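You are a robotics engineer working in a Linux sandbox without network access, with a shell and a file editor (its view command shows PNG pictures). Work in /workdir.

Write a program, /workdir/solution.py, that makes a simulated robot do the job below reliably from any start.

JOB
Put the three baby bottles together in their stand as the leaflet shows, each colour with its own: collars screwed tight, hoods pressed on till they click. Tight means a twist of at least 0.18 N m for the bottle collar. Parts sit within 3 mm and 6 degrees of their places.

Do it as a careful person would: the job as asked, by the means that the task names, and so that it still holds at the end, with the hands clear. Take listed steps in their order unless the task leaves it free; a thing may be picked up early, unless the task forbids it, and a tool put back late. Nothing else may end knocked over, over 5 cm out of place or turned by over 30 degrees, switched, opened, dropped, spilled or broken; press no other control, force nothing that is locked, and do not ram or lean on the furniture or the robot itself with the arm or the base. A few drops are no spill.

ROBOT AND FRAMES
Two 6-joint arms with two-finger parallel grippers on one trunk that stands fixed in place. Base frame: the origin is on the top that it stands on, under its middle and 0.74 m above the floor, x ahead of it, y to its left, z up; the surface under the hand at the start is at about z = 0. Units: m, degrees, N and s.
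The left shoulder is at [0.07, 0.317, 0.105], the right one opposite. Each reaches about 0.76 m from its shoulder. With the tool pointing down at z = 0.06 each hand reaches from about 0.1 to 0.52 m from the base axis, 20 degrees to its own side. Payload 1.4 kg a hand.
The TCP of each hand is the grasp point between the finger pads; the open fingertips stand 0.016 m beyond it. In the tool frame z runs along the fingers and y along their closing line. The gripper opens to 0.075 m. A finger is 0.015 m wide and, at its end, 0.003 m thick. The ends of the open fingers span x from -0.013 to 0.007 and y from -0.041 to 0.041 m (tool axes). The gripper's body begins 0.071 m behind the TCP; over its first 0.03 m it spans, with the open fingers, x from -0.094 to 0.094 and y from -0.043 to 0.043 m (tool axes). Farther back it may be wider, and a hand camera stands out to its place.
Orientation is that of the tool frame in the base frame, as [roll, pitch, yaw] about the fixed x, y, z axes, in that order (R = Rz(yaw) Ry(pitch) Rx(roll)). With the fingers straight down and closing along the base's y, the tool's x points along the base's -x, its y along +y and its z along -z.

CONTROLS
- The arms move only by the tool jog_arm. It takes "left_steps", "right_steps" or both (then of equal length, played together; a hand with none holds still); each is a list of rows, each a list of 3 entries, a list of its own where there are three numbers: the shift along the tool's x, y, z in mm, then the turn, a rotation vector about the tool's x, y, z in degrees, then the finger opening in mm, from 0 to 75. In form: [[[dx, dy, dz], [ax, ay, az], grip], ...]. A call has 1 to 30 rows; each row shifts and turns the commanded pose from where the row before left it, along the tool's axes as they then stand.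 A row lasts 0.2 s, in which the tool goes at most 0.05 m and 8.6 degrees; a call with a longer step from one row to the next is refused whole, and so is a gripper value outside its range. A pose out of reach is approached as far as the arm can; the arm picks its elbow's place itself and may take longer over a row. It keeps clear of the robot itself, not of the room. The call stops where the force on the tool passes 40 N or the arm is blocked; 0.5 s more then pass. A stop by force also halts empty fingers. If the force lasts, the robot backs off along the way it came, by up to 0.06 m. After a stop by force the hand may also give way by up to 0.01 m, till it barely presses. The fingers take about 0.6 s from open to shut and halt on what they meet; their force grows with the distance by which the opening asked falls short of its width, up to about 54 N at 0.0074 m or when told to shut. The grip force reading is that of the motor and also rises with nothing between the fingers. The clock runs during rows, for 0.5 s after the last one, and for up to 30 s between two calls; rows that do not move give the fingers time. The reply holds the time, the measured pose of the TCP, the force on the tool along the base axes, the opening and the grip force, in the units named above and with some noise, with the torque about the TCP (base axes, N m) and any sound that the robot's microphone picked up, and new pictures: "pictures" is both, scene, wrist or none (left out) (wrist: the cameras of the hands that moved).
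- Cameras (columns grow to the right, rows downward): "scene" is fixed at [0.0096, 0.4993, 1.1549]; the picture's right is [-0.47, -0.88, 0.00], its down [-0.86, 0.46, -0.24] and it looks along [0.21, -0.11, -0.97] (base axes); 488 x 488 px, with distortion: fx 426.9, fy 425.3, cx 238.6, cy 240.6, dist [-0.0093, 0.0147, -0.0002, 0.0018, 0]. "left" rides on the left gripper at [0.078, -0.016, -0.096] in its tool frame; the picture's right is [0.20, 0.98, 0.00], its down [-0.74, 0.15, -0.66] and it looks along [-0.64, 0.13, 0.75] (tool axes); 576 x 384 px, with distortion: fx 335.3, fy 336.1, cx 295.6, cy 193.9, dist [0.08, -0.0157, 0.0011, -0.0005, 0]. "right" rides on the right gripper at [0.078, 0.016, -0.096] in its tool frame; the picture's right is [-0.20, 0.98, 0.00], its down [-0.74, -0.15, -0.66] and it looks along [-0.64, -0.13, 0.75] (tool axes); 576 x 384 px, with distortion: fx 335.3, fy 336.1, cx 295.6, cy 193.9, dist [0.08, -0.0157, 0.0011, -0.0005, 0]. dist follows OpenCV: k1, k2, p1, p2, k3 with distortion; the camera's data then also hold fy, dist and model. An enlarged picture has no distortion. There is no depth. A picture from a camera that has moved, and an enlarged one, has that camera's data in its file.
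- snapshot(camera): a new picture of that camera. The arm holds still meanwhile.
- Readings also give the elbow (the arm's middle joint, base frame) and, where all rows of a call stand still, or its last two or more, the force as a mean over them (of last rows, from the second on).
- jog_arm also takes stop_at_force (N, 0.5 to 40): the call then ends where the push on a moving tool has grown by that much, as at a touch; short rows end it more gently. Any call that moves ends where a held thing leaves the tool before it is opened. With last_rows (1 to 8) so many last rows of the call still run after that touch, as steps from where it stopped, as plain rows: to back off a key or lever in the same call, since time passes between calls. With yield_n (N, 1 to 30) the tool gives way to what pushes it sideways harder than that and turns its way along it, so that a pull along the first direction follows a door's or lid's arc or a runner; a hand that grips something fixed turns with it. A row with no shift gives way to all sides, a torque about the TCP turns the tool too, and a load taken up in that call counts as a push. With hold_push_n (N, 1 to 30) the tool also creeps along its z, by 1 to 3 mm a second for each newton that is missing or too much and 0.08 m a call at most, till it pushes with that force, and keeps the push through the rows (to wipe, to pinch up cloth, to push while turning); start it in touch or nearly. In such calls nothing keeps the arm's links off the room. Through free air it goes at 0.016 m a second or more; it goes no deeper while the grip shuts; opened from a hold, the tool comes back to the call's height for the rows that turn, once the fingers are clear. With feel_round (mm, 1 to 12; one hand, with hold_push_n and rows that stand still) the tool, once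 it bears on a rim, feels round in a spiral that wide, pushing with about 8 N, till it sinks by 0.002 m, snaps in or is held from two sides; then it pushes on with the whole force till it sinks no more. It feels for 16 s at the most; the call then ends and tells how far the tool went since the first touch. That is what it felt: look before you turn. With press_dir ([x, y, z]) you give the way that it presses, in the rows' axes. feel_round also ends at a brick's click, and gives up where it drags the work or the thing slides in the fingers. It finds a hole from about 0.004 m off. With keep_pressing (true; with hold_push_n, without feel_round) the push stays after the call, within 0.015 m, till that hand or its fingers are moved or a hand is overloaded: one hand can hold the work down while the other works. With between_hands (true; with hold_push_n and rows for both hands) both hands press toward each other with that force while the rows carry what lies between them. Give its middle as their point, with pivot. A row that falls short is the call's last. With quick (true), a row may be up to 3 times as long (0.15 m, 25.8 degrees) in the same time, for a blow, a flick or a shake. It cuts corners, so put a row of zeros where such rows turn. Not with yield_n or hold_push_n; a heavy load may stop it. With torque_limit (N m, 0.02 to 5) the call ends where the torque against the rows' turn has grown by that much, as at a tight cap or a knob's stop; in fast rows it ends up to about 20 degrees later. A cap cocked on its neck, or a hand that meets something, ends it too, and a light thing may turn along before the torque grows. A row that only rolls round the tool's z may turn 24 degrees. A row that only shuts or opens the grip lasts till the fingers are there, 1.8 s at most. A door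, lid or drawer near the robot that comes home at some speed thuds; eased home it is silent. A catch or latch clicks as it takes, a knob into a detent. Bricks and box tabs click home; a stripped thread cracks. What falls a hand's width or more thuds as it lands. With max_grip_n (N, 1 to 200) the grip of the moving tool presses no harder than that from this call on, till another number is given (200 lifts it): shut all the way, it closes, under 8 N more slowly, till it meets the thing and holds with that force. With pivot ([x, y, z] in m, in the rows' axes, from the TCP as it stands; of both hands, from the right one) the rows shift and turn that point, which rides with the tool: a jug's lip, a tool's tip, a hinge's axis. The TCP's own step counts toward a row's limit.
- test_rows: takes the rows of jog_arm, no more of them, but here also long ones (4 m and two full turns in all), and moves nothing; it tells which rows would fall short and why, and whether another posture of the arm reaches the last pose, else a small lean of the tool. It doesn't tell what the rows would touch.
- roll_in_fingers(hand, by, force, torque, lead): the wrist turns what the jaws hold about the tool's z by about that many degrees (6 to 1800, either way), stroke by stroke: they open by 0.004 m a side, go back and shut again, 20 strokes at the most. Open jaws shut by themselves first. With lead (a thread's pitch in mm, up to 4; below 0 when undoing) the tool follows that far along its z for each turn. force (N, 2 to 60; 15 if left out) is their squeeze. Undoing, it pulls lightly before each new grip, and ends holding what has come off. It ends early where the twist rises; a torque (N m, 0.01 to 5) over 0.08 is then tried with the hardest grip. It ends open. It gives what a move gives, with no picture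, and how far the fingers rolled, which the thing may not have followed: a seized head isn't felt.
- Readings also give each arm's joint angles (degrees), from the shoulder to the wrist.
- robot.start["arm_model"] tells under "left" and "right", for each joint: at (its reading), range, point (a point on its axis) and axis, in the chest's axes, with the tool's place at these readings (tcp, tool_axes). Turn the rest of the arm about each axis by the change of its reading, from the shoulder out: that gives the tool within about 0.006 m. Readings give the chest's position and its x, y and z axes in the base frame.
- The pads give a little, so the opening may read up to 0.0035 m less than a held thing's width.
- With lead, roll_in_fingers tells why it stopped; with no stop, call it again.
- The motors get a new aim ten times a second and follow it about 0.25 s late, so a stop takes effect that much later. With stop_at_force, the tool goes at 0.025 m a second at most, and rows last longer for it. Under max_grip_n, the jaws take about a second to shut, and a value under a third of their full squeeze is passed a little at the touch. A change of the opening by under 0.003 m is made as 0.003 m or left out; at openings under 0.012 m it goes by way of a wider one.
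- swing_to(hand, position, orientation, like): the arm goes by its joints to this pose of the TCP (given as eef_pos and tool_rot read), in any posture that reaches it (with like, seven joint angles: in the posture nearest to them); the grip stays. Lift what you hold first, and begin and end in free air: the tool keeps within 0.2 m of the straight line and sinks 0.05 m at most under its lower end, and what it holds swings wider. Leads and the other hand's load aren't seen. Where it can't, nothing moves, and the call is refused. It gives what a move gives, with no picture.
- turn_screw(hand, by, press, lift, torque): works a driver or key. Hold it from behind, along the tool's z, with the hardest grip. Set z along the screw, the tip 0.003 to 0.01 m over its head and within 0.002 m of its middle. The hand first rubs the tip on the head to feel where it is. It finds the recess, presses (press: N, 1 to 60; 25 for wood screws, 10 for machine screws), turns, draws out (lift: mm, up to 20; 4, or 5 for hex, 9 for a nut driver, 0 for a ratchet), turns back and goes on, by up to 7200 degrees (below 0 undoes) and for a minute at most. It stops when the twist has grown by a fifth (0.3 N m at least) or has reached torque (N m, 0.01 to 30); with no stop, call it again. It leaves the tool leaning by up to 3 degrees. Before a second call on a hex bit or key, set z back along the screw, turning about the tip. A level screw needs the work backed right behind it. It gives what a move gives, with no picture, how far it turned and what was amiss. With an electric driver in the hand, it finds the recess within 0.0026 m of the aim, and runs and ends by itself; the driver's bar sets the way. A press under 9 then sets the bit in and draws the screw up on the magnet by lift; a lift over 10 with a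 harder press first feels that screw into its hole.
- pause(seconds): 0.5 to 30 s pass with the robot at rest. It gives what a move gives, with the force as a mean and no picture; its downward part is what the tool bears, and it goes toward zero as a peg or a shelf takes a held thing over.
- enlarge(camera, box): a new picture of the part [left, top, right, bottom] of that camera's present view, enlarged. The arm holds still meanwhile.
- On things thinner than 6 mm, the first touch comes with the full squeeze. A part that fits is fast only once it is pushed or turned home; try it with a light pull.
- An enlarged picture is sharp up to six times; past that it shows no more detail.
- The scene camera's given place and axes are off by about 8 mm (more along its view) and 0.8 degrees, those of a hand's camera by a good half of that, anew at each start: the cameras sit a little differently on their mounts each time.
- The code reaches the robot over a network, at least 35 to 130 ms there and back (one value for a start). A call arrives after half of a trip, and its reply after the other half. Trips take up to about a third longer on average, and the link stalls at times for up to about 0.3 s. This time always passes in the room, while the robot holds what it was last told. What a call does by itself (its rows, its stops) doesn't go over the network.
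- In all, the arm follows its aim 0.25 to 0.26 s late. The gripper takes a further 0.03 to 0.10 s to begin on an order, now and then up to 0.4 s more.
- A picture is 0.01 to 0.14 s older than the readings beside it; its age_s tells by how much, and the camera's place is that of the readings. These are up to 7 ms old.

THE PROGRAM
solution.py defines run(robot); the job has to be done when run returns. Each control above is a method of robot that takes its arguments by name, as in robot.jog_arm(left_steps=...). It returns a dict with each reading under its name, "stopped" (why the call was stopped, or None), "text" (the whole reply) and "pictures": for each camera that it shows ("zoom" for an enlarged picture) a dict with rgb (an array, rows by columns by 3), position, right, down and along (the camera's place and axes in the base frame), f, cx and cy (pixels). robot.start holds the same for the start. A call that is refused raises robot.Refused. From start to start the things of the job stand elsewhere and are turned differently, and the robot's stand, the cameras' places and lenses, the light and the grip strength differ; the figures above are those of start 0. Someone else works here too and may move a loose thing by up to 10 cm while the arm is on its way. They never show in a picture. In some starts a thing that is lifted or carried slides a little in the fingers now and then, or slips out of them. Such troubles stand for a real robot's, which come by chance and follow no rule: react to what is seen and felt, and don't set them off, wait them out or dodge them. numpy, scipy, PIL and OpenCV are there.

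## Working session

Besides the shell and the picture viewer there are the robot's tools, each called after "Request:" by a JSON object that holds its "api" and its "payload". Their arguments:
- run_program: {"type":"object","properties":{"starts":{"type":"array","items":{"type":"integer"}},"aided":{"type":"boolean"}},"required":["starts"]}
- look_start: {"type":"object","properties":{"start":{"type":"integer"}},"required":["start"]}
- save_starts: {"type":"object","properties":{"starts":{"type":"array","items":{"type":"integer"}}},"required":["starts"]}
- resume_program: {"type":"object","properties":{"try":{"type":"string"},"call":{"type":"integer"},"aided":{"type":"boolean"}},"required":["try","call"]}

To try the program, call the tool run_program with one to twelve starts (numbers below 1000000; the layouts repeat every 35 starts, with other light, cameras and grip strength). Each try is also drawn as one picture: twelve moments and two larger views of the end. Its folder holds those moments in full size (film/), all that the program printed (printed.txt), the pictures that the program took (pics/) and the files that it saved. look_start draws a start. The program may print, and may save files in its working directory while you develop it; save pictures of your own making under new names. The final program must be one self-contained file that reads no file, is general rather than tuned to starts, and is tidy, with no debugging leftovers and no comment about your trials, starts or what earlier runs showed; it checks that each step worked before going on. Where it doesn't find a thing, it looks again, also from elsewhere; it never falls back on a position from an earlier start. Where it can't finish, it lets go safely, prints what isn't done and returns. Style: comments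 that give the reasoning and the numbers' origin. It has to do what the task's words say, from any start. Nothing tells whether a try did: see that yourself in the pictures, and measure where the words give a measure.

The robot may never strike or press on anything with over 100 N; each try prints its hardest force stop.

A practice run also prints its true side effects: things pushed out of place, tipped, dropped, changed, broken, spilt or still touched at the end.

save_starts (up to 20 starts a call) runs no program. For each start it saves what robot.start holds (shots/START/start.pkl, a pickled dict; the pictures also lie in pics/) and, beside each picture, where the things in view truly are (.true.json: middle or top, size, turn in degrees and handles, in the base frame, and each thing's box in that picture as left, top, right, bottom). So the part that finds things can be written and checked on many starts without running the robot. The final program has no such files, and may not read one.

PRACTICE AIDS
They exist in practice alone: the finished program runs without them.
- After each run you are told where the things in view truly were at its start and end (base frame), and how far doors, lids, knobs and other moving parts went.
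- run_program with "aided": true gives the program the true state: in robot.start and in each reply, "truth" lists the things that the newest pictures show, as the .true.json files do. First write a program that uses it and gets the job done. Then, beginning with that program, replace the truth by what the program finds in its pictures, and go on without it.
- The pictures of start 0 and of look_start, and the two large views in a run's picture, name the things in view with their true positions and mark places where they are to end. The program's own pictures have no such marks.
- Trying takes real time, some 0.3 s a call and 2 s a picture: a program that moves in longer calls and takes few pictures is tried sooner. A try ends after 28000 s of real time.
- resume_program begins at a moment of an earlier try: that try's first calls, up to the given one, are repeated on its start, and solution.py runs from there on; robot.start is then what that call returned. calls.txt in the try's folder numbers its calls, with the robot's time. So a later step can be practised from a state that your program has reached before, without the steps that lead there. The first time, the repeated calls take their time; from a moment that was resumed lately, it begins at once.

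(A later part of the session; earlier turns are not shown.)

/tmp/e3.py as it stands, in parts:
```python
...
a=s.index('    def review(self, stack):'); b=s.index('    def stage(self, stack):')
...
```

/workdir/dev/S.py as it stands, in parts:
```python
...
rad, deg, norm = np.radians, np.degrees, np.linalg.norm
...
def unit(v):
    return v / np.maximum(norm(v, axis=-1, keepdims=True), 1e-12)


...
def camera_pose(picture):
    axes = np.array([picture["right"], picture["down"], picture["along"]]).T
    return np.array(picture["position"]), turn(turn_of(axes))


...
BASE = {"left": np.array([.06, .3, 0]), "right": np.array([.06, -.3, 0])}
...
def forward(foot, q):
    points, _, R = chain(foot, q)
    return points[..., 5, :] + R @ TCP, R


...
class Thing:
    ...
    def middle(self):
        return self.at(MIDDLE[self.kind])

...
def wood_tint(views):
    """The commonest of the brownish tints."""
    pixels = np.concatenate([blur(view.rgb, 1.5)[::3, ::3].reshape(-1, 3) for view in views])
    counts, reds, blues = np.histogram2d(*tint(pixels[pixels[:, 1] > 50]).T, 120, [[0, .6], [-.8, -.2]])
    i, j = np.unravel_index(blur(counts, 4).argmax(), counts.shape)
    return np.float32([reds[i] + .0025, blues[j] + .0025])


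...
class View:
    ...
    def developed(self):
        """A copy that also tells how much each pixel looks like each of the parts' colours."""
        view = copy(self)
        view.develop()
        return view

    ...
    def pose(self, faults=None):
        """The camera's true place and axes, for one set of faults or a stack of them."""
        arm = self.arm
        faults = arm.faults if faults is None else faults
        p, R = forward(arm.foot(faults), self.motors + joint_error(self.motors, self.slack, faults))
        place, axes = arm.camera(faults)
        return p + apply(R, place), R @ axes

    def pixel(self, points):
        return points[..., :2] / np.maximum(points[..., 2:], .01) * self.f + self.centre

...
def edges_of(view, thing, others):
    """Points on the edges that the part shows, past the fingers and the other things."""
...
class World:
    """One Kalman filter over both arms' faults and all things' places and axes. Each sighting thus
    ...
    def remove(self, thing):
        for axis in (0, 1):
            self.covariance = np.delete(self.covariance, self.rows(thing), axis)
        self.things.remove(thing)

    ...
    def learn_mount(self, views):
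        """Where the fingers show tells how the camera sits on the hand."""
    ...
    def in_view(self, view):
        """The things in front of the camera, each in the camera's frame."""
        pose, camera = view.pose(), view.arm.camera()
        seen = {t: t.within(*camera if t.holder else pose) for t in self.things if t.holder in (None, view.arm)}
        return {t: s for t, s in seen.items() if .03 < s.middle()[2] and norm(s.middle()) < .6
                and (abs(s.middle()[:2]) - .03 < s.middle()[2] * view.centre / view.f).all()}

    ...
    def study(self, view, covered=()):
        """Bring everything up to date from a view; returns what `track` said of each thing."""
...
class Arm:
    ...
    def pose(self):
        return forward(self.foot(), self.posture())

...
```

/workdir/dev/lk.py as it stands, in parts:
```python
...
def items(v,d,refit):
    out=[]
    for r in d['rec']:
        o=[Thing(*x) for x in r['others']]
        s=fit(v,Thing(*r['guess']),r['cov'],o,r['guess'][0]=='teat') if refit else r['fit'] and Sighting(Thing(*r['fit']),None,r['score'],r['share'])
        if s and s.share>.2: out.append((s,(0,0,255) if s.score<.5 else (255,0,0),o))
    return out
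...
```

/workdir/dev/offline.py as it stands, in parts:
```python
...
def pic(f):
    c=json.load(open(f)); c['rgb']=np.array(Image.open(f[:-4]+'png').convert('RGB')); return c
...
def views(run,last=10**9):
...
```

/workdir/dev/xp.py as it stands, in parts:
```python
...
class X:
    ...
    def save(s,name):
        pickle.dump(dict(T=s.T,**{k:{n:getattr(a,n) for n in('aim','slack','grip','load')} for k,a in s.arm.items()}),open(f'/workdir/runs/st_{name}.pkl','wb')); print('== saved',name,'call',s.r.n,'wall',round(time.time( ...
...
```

View /workdir/runs/064_start2060/film.png

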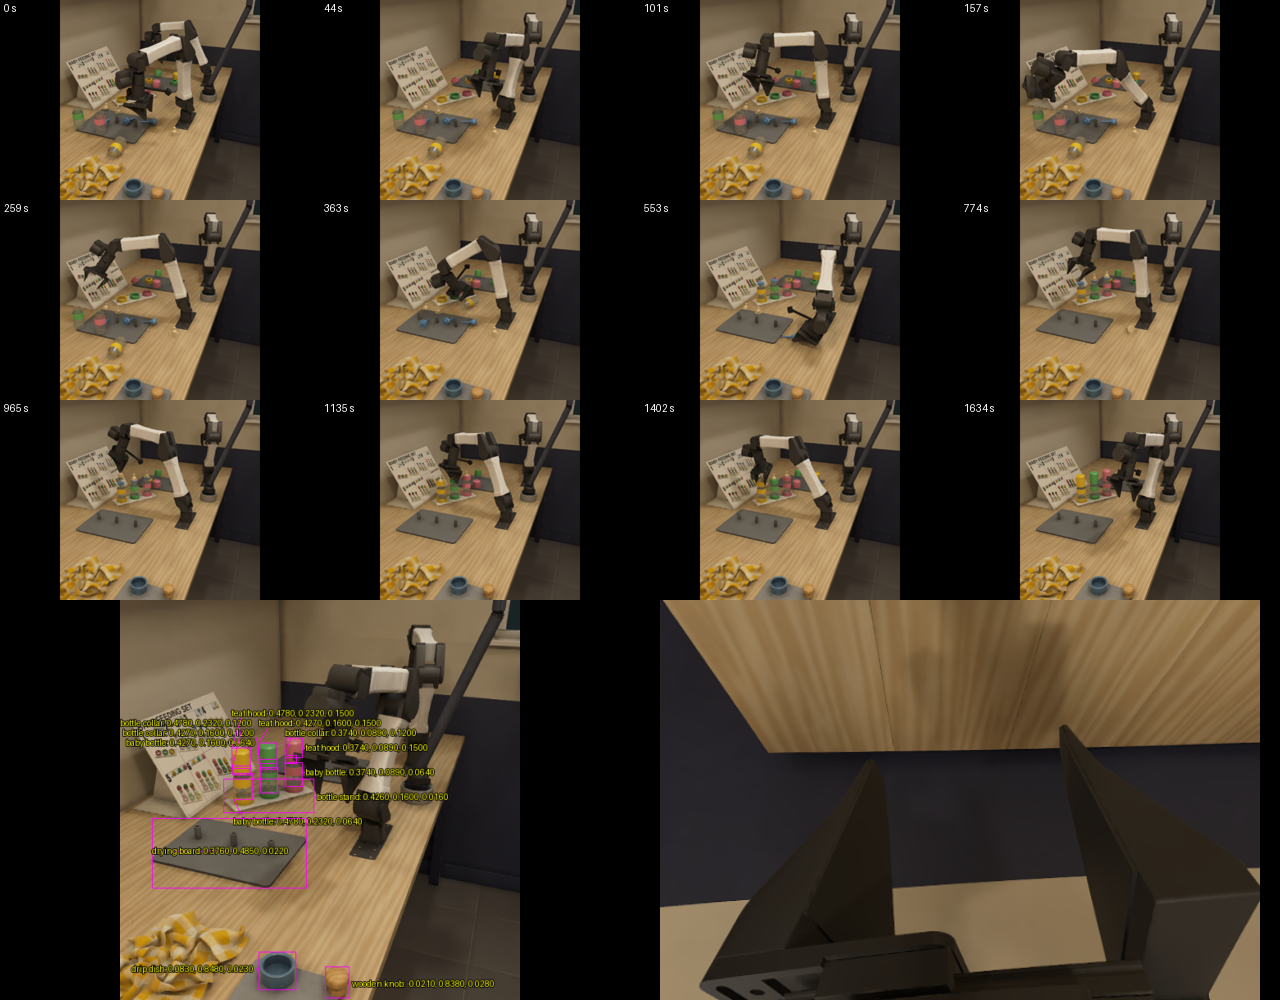

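View /workdir/v/c.png

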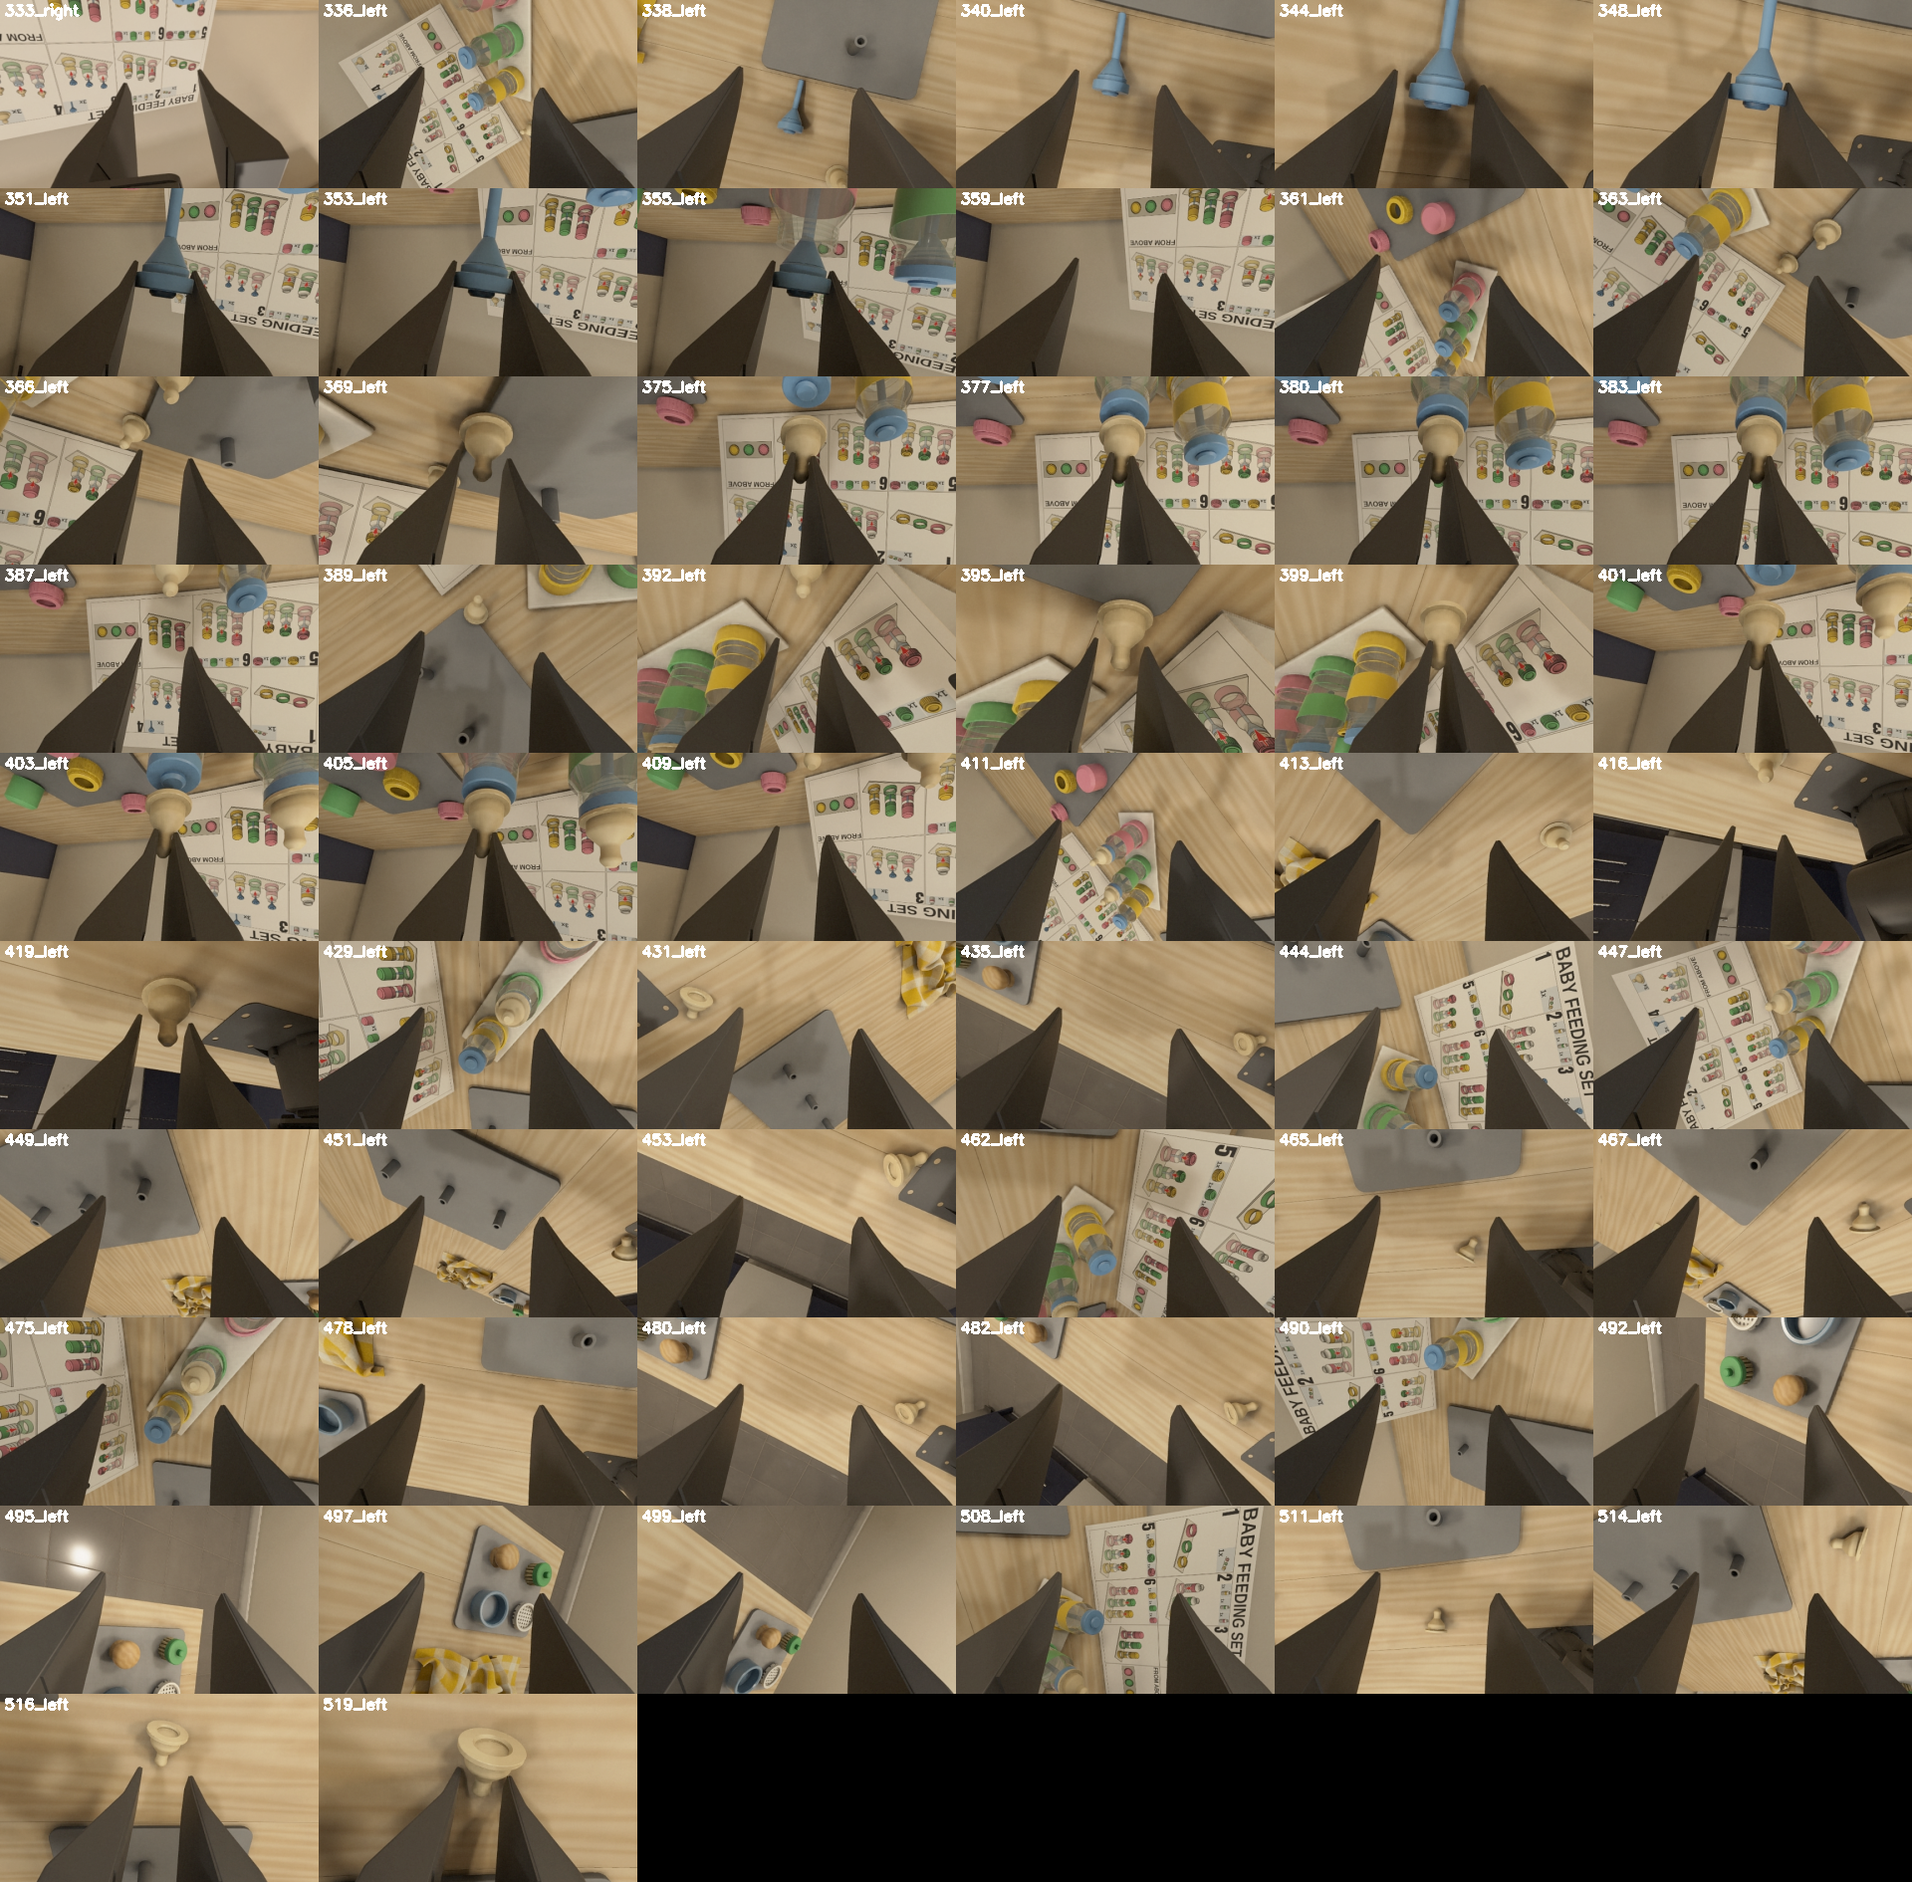

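```bash
cd /workdir && awk '$2>770 && $2<970' runs/064_start2060/calls.txt | awk '{printf "%s:%s%s ",$1,$2,substr($4,1,1)}'; ls runs/064_start2060/pics | grep png | awk -F_ '$1>440 && $1<530' | tr '\n' ' '
```

```text
413:773.6j 414:773.7s 415:784.0j 416:785.9j 417:786.0s 418:789.1j 419:789.2s 420:795.2j 421:795.9j 422:798.5j 423:802.5j 424:806.1j 425:808.1j 426:812.0j 427:812.0s 428:819.5j 429:819.5s 430:823.1j 431:823.1s 432:826.9j 433:827.0s 434:833.7j 435:834.5j 436:837.7j 437:841.6j 438:844.9j 439:846.8j 440:850.5j 441:850.5s 442:857.8j 443:857.9s 444:865.4j 445:865.5s 446:869.1j 447:869.2s 448:873.5j 449:873.6s 450:880.7j 451:881.5j 452:884.1j 453:887.6j 454:889.0j 455:892.2j 456:894.2j 457:899.2j 458:899.3s 459:908.9j 460:910.8j 461:910.9s 462:915.2j 463:915.3s 464:919.8j 465:919.9s 466:921.3j 467:924.0j 468:924.0s 469:927.0j 470:927.7j 471:928.5j 472:930.5j 473:930.6s 474:935.3j 475:935.4s 476:937.2j 477:939.0j 478:940.2j 479:942.1j 480:942.2s 481:945.7j 482:945.8s 483:949.8j 484:949.9s 485:951.4j 486:953.9j 487:954.0s 488:955.0j 489:956.0j 490:958.4j 491:959.4j 492:961.3j 493:961.4s 494:965.1j 495:965.2s 496:966.5j 497:966.5s 498:967.6j 499:968.6j 500:968.7s 444_left.png 447_left.png 449_left.png 451_left.png 453_left.png 462_left.png 465_left.png 467_left.png 475_left.png 478_left.png 480_left.png 482_left.png 490_left.png 492_left.png 495_left.png 497_left.png 499_left.png 508_left.png 511_left.png 514_left.png 516_left.png 519_left.png 524_left.png 526_left.png 
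```

```bash
cd /workdir && python3 - <<'E'
import sys; sys.path.insert(0,'dev')
from offline import *
d='runs/064_start2060/pics/'
t=[]
for n in (435,451,467,478,480,482,492,495,497):
    c=pic(d+f'{n}_left.json'); p,R=camera_pose(c); im=cv2.resize(c['rgb'],None,fx=1,fy=1)
    for P,col in (([0.008,.865,.04],(0,255,0)),([-.021,.838,.04],(255,0,0)),([.095,.865,.038],(0,255,0)),([.083,.848,.038],(255,0,0)),([.079,.451,.01],(0,0,255))):
        L=(np.array(P)-p)@R
        if L[2]>0: u=L[:2]/L[2]*c['f']+[c['cx'],c['cy']]; cv2.circle(im,tuple(int(x) for x in u),4,col,2)
    cv2.putText(im,str(n),(250,20),0,.7,(255,255,255),2); t.append(im)
Image.fromarray(np.vstack([np.hstack(t[i:i+3]) for i in (0,3,6)])).save('v/a.png')
arms,V=views('064_start2060',520)
for v in V:
    if v.n>425: p,R=forward(BASE['left'],v.motors); print(v.n,p,R[:,2],deg(v.motors).round())
E
cat dev/moved.py | head -30
```

```text
429 [0.427 0.152 0.229] [ 0.289 -0.251 -0.924] [-11.  13.  71.  76.  11. -83.]
431 [0.104 0.496 0.22 ] [-0.06   0.497 -0.865] [ 46. -35. 116.  79. -23.  89.]
435 [0.077 0.587 0.24 ] [ 0.177  0.371 -0.911] [104. -11.  94.  77.  15. -84.]
444 [0.395 0.282 0.293] [ 0.634  0.577 -0.514] [-32.  -6.  99.  62. -56.  87.]
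447 [0.322 0.187 0.283] [ 0.523 -0.491 -0.697] [ -1. -19.  97.  64.  29. -49.]
449 [0.187 0.418 0.174] [ 0.157  0.155 -0.975] [ 45. -22. 110.  79.   0.  -9.]
451 [0.298 0.293 0.179] [ 0.267  0.387 -0.883] [  -9.  -20.  110.   77.  -25. -100.]
453 [0.038 0.495 0.164] [-0.139  0.265 -0.954] [106. -30. 119.  74.  -3. -77.]
462 [0.456 0.339 0.22 ] [ 0.407  0.154 -0.9  ] [ -5.   7.  83.  67. -11.  95.]
465 [0.2   0.459 0.183] [ 0.286  0.098 -0.953] [ 72. -25. 115.  79.  14. -87.]
467 [0.237 0.427 0.179] [ 0.213  0.274 -0.938] [ 44. -26. 114.  72.  -3. -67.]
475 [0.429 0.159 0.24 ] [ 0.291 -0.273 -0.917] [ -9.  13.  69.  78.  13. -81.]
478 [0.22  0.576 0.209] [ 0.182  0.197 -0.963] [  71.   -4.   92.   77.    6. -100.]
480 [0.075 0.589 0.238] [ 0.181  0.366 -0.913] [104. -11.  94.  77.  15. -85.]
482 [0.101 0.551 0.253] [-0.009  0.565 -0.825] [ 90. -31. 107.  69.  -0. -98.]
490 [0.351 0.229 0.289] [ 0.582 -0.173 -0.795] [ -0. -16.  90.  70.  10. -71.]
492 [0.018 0.819 0.18 ] [ 0.17   0.612 -0.773] [105.  29.  68.  48.  19. -71.]
495 [-0.069  0.802  0.213] [-0.683  0.415 -0.601] [ 88.  30.  70.  46. -44.  96.]
497 [0.086 0.731 0.191] [-0.62   0.396 -0.678] [ 67.  29.  70.  70. -47.  58.]
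499 [-0.059  0.655  0.195] [-0.661  0.481 -0.575] [ 86.  -2. 112.  33. -44.  64.]
508 [0.399 0.284 0.275] [ 0.681  0.438 -0.587] [-29. -10. 103.  54. -45.  84.]
511 [0.201 0.458 0.182] [ 0.292  0.1   -0.951] [ 71. -25. 115.  78.  14. -87.]
514 [0.187 0.418 0.173] [ 0.16   0.152 -0.975] [ 45. -22. 110.  79.   0.  -9.]
516 [0.131 0.492 0.094] [-0.301  0.101 -0.948] [ 46.  -5. 122.  71. -17.  57.]
519 [0.13  0.494 0.022] [-0.319  0.111 -0.941] [ 45.   2. 133.  54. -18.  57.]
"jumps of things in truth that were not near a hand"
import sys; sys.path.insert(0,'/workdir/dev')
from lk import *
for run in sorted(glob.glob(f'/workdir/runs/{sys.argv[1]}_*')):
    try: L=load(run)
    except Exception as e: continue
    st=[t['centre']+[t['yaw']] for n,name,k,d in L for t in d.get('truth') or [] if t['name']=='bottle stand']
    st=np.array(st)
    if len(st): print(run[-13:], 'stand range',np.ptp(st,axis=0).round(3))
```

View /workdir/v/a.png

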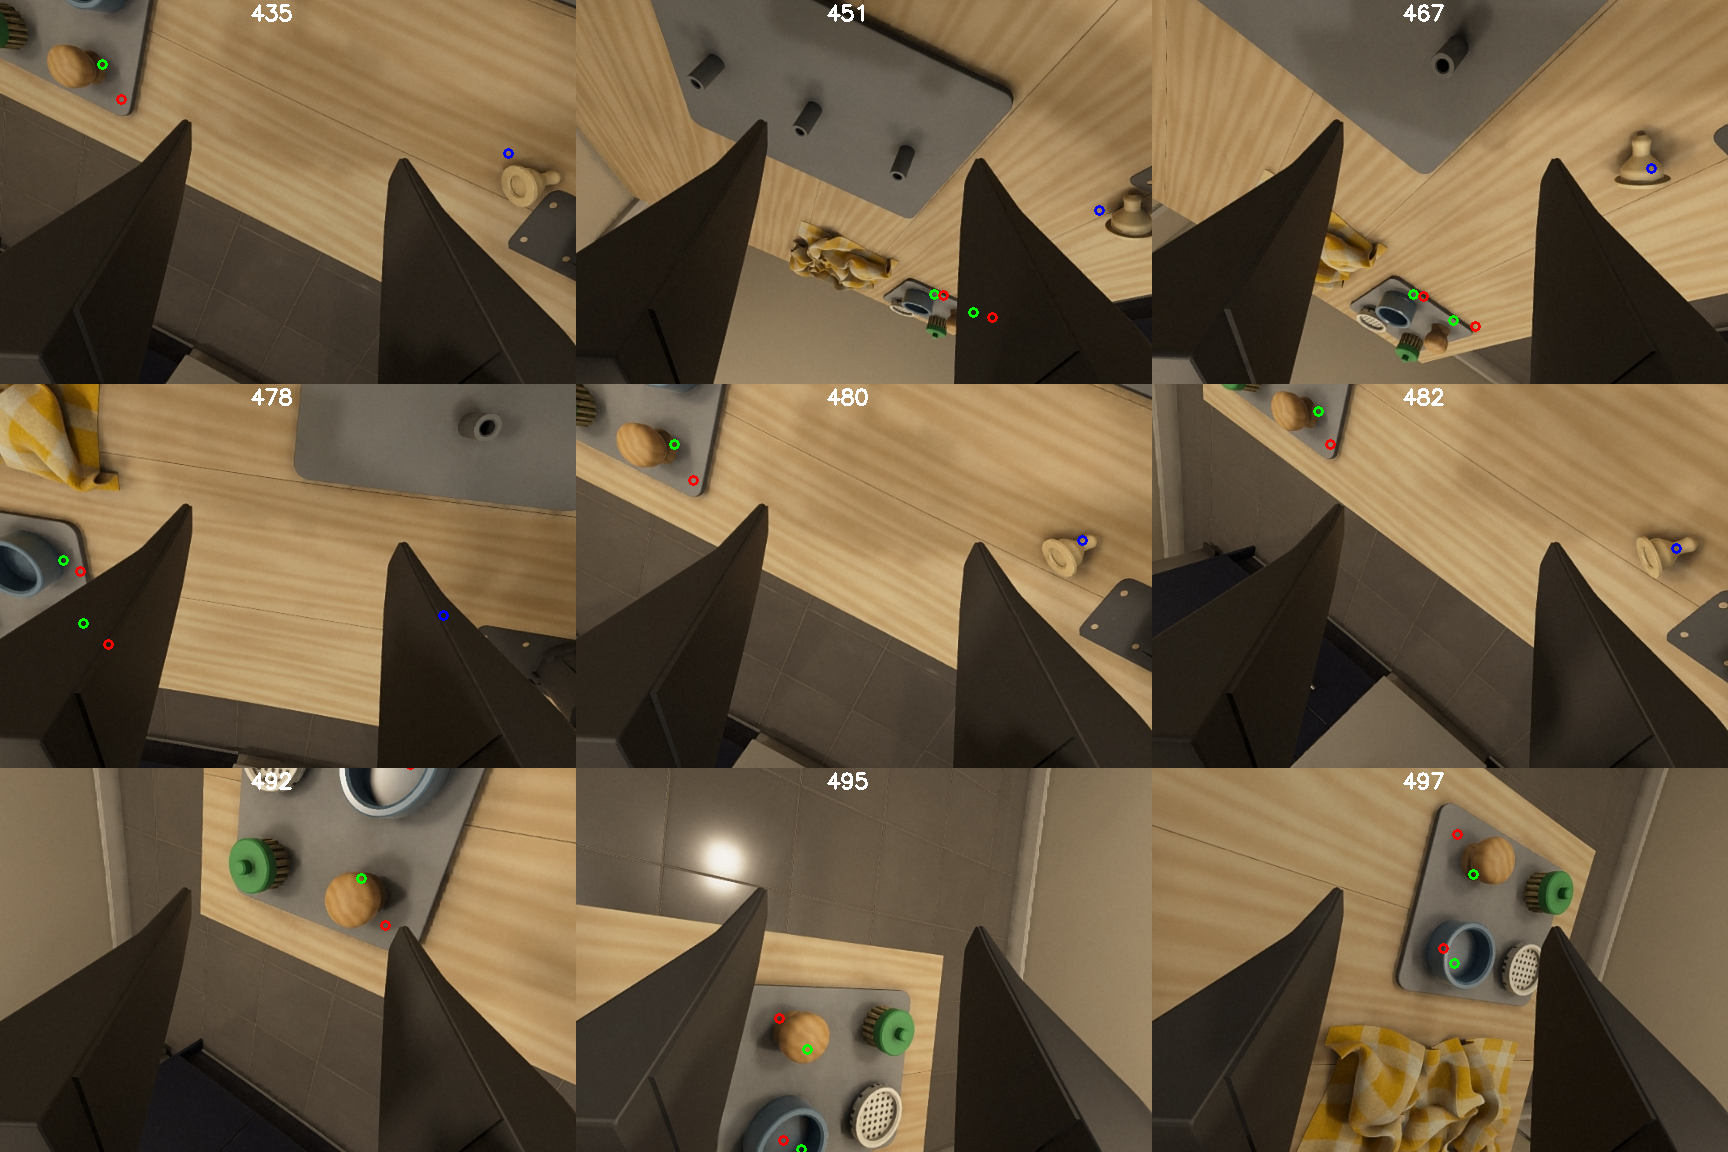

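```bash
cd /workdir && cat > dev/t_knob.py <<'E'
import sys; sys.path.insert(0,'/workdir/dev')
from offline import *
arms,V=views('064_start2060',520); W=World(list(arms.values()))
for k,a in arms.items():
    own=[v for v in V if v.arm is a][:6]; a.wood=wood_tint(own); W.learn_mount(own)
for v in V[:30]: W.study(v.developed())
for t in list(W.things): W.remove(t)
W.dropped={('beige','teat')}; W.missing=lambda:{('beige','teat')}
tiles=[]
for v in V:
    if v.n<430: continue
    if v.n in(444,462,475,490,508):
        for t in [t for t in W.things if t.middle()[1]<.6]: W.remove(t)
    d=v.developed(); b=list(W.things); sh=W.study(d); p,R=d.pose()
    print(v.n,[(t.middle(),t.axis,'s',sh.get(t,'new') and sh.get(t,'new') if t not in sh else sh[t] and round(float(sh[t]),2),'c',round(float(t.credit),2),'b',round(float(t.best),2),'slant',round(float(deg(np.arccos(abs(unit(t.middle()-p)@t.axis)))))) for t in W.things if t in W.in_view(d) and t.middle()[0]<.2])
    for t,g in W.in_view(d).items():
        if t.middle()[0]<.2 and t.middle()[1]>.4:
            e=edges_of(d,g,[]); z=4; u=np.int32(d.pixel(g.middle())*z)
            im=cv2.resize(d.rgb,None,fx=z,fy=z,interpolation=cv2.INTER_CUBIC)
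            for q,k in zip(e.pixels,e.sorts): cv2.circle(im,tuple(np.round((q+.5)*z-.5).astype(int).tolist()),1,(255,0,0) if k==0 else (0,0,255),-1)
            im=np.pad(im,((600,600),(600,600),(0,0)))[u[1]+440:u[1]+760,u[0]+440:u[0]+760].copy()
            if im.shape==(320,320,3): cv2.putText(im,f'{v.n} {sh.get(t) or 0:.2f} b{t.best:.2f}',(5,20),0,.7,(255,255,255),2); tiles.append(im)
while len(tiles)%6: tiles.append(tiles[0]*0)
Image.fromarray(np.vstack([np.hstack(tiles[i:i+6]) for i in range(0,len(tiles),6)])).save('/workdir/v/a.png')
E
python3 dev/t_knob.py | sed 's/array//g'
```

```text
431 [(([0.091, 0.427, 0.018]), ([ 0.517, -0.735, -0.439]), 's', 'new', 'c', 0.95, 'b', 0.95, 'slant', 51)]
435 [(([0.091, 0.427, 0.018]), ([ 0.508, -0.745, -0.432]), 's', 0.95, 'c', 1.9, 'b', 0.95, 'slant', 49), (([-0.001,  0.893,  0.026]), ([-0.397,  0.912, -0.104]), 's', 'new', 'c', 0.59, 'b', 0.59, 'slant', 38)]
444 []
447 []
449 []
451 [(([0.062, 0.429, 0.02 ]), ([ 0.611, -0.695, -0.38 ]), 's', 'new', 'c', 0.57, 'b', 0.57, 'slant', 56)]
453 [(([0.065, 0.426, 0.022]), ([ 0.607, -0.693, -0.389]), 's', 0.96, 'c', 1.53, 'b', 0.96, 'slant', 65)]
462 []
465 [(([0.105, 0.445, 0.022]), ([ 0.751, -0.538, -0.383]), 's', 'new', 'c', 0.79, 'b', 0.79, 'slant', 89)]
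467 [(([0.104, 0.445, 0.02 ]), ([ 0.75 , -0.538, -0.385]), 's', 0.89, 'c', 1.67, 'b', 0.89, 'slant', 75)]
475 []
478 [(([-0.001,  0.893,  0.026]), ([-0.398,  0.912, -0.103]), 's', None, 'c', 0.59, 'b', 0.59, 'slant', 33)]
480 [(([0.   , 0.891, 0.03 ]), ([-0.395,  0.915, -0.078]), 's', 0.6, 'c', 1.19, 'b', 0.6, 'slant', 40), (([0.092, 0.458, 0.015]), ([ 0.681, -0.583, -0.443]), 's', 'new', 'c', 0.96, 'b', 0.96, 'slant', 57)]
482 [(([0.   , 0.891, 0.03 ]), ([-0.395,  0.915, -0.079]), 's', 0, 'c', 0.75, 'b', 0.6, 'slant', 34), (([0.092, 0.458, 0.016]), ([ 0.681, -0.58 , -0.446]), 's', 0.87, 'c', 1.83, 'b', 0.96, 'slant', 67)]
490 []
492 [(([0.008, 0.873, 0.039]), ([-0.435,  0.696, -0.572]), 's', 'new', 'c', 0.94, 'b', 0.94, 'slant', 27)]
495 [(([0.014, 0.875, 0.04 ]), ([ 0.364,  0.797, -0.481]), 's', 'new', 'c', 0.75, 'b', 0.75, 'slant', 31)]
497 [(([0.015, 0.858, 0.048]), ([-0.231,  0.45 , -0.863]), 's', 'new', 'c', 0.82, 'b', 0.82, 'slant', 13)]
499 [(([0.014, 0.86 , 0.048]), ([-0.179,  0.513, -0.84 ]), 's', 0.59, 'c', 1.42, 'b', 0.82, 'slant', 31)]
508 []
511 [(([0.117, 0.494, 0.019]), ([ 0.915, -0.156, -0.372]), 's', 'new', 'c', 0.88, 'b', 0.88, 'slant', 85)]
514 [(([0.014, 0.86 , 0.048]), ([-0.179,  0.513, -0.84 ]), 's', None, 'c', 1.42, 'b', 0.82, 'slant', 36), (([0.118, 0.494, 0.022]), ([ 0.909, -0.15 , -0.388]), 's', 0.85, 'c', 1.73, 'b', 0.88, 'slant', 84)]
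516 [(([0.118, 0.494, 0.021]), ([ 0.907, -0.154, -0.392]), 's', 0.95, 'c', 2.28, 'b', 0.95, 'slant', 62)]
519 [(([0.118, 0.494, 0.021]), ([ 0.906, -0.156, -0.394]), 's', 0.94, 'c', 2.28, 'b', 0.95, 'slant', 58)]
```

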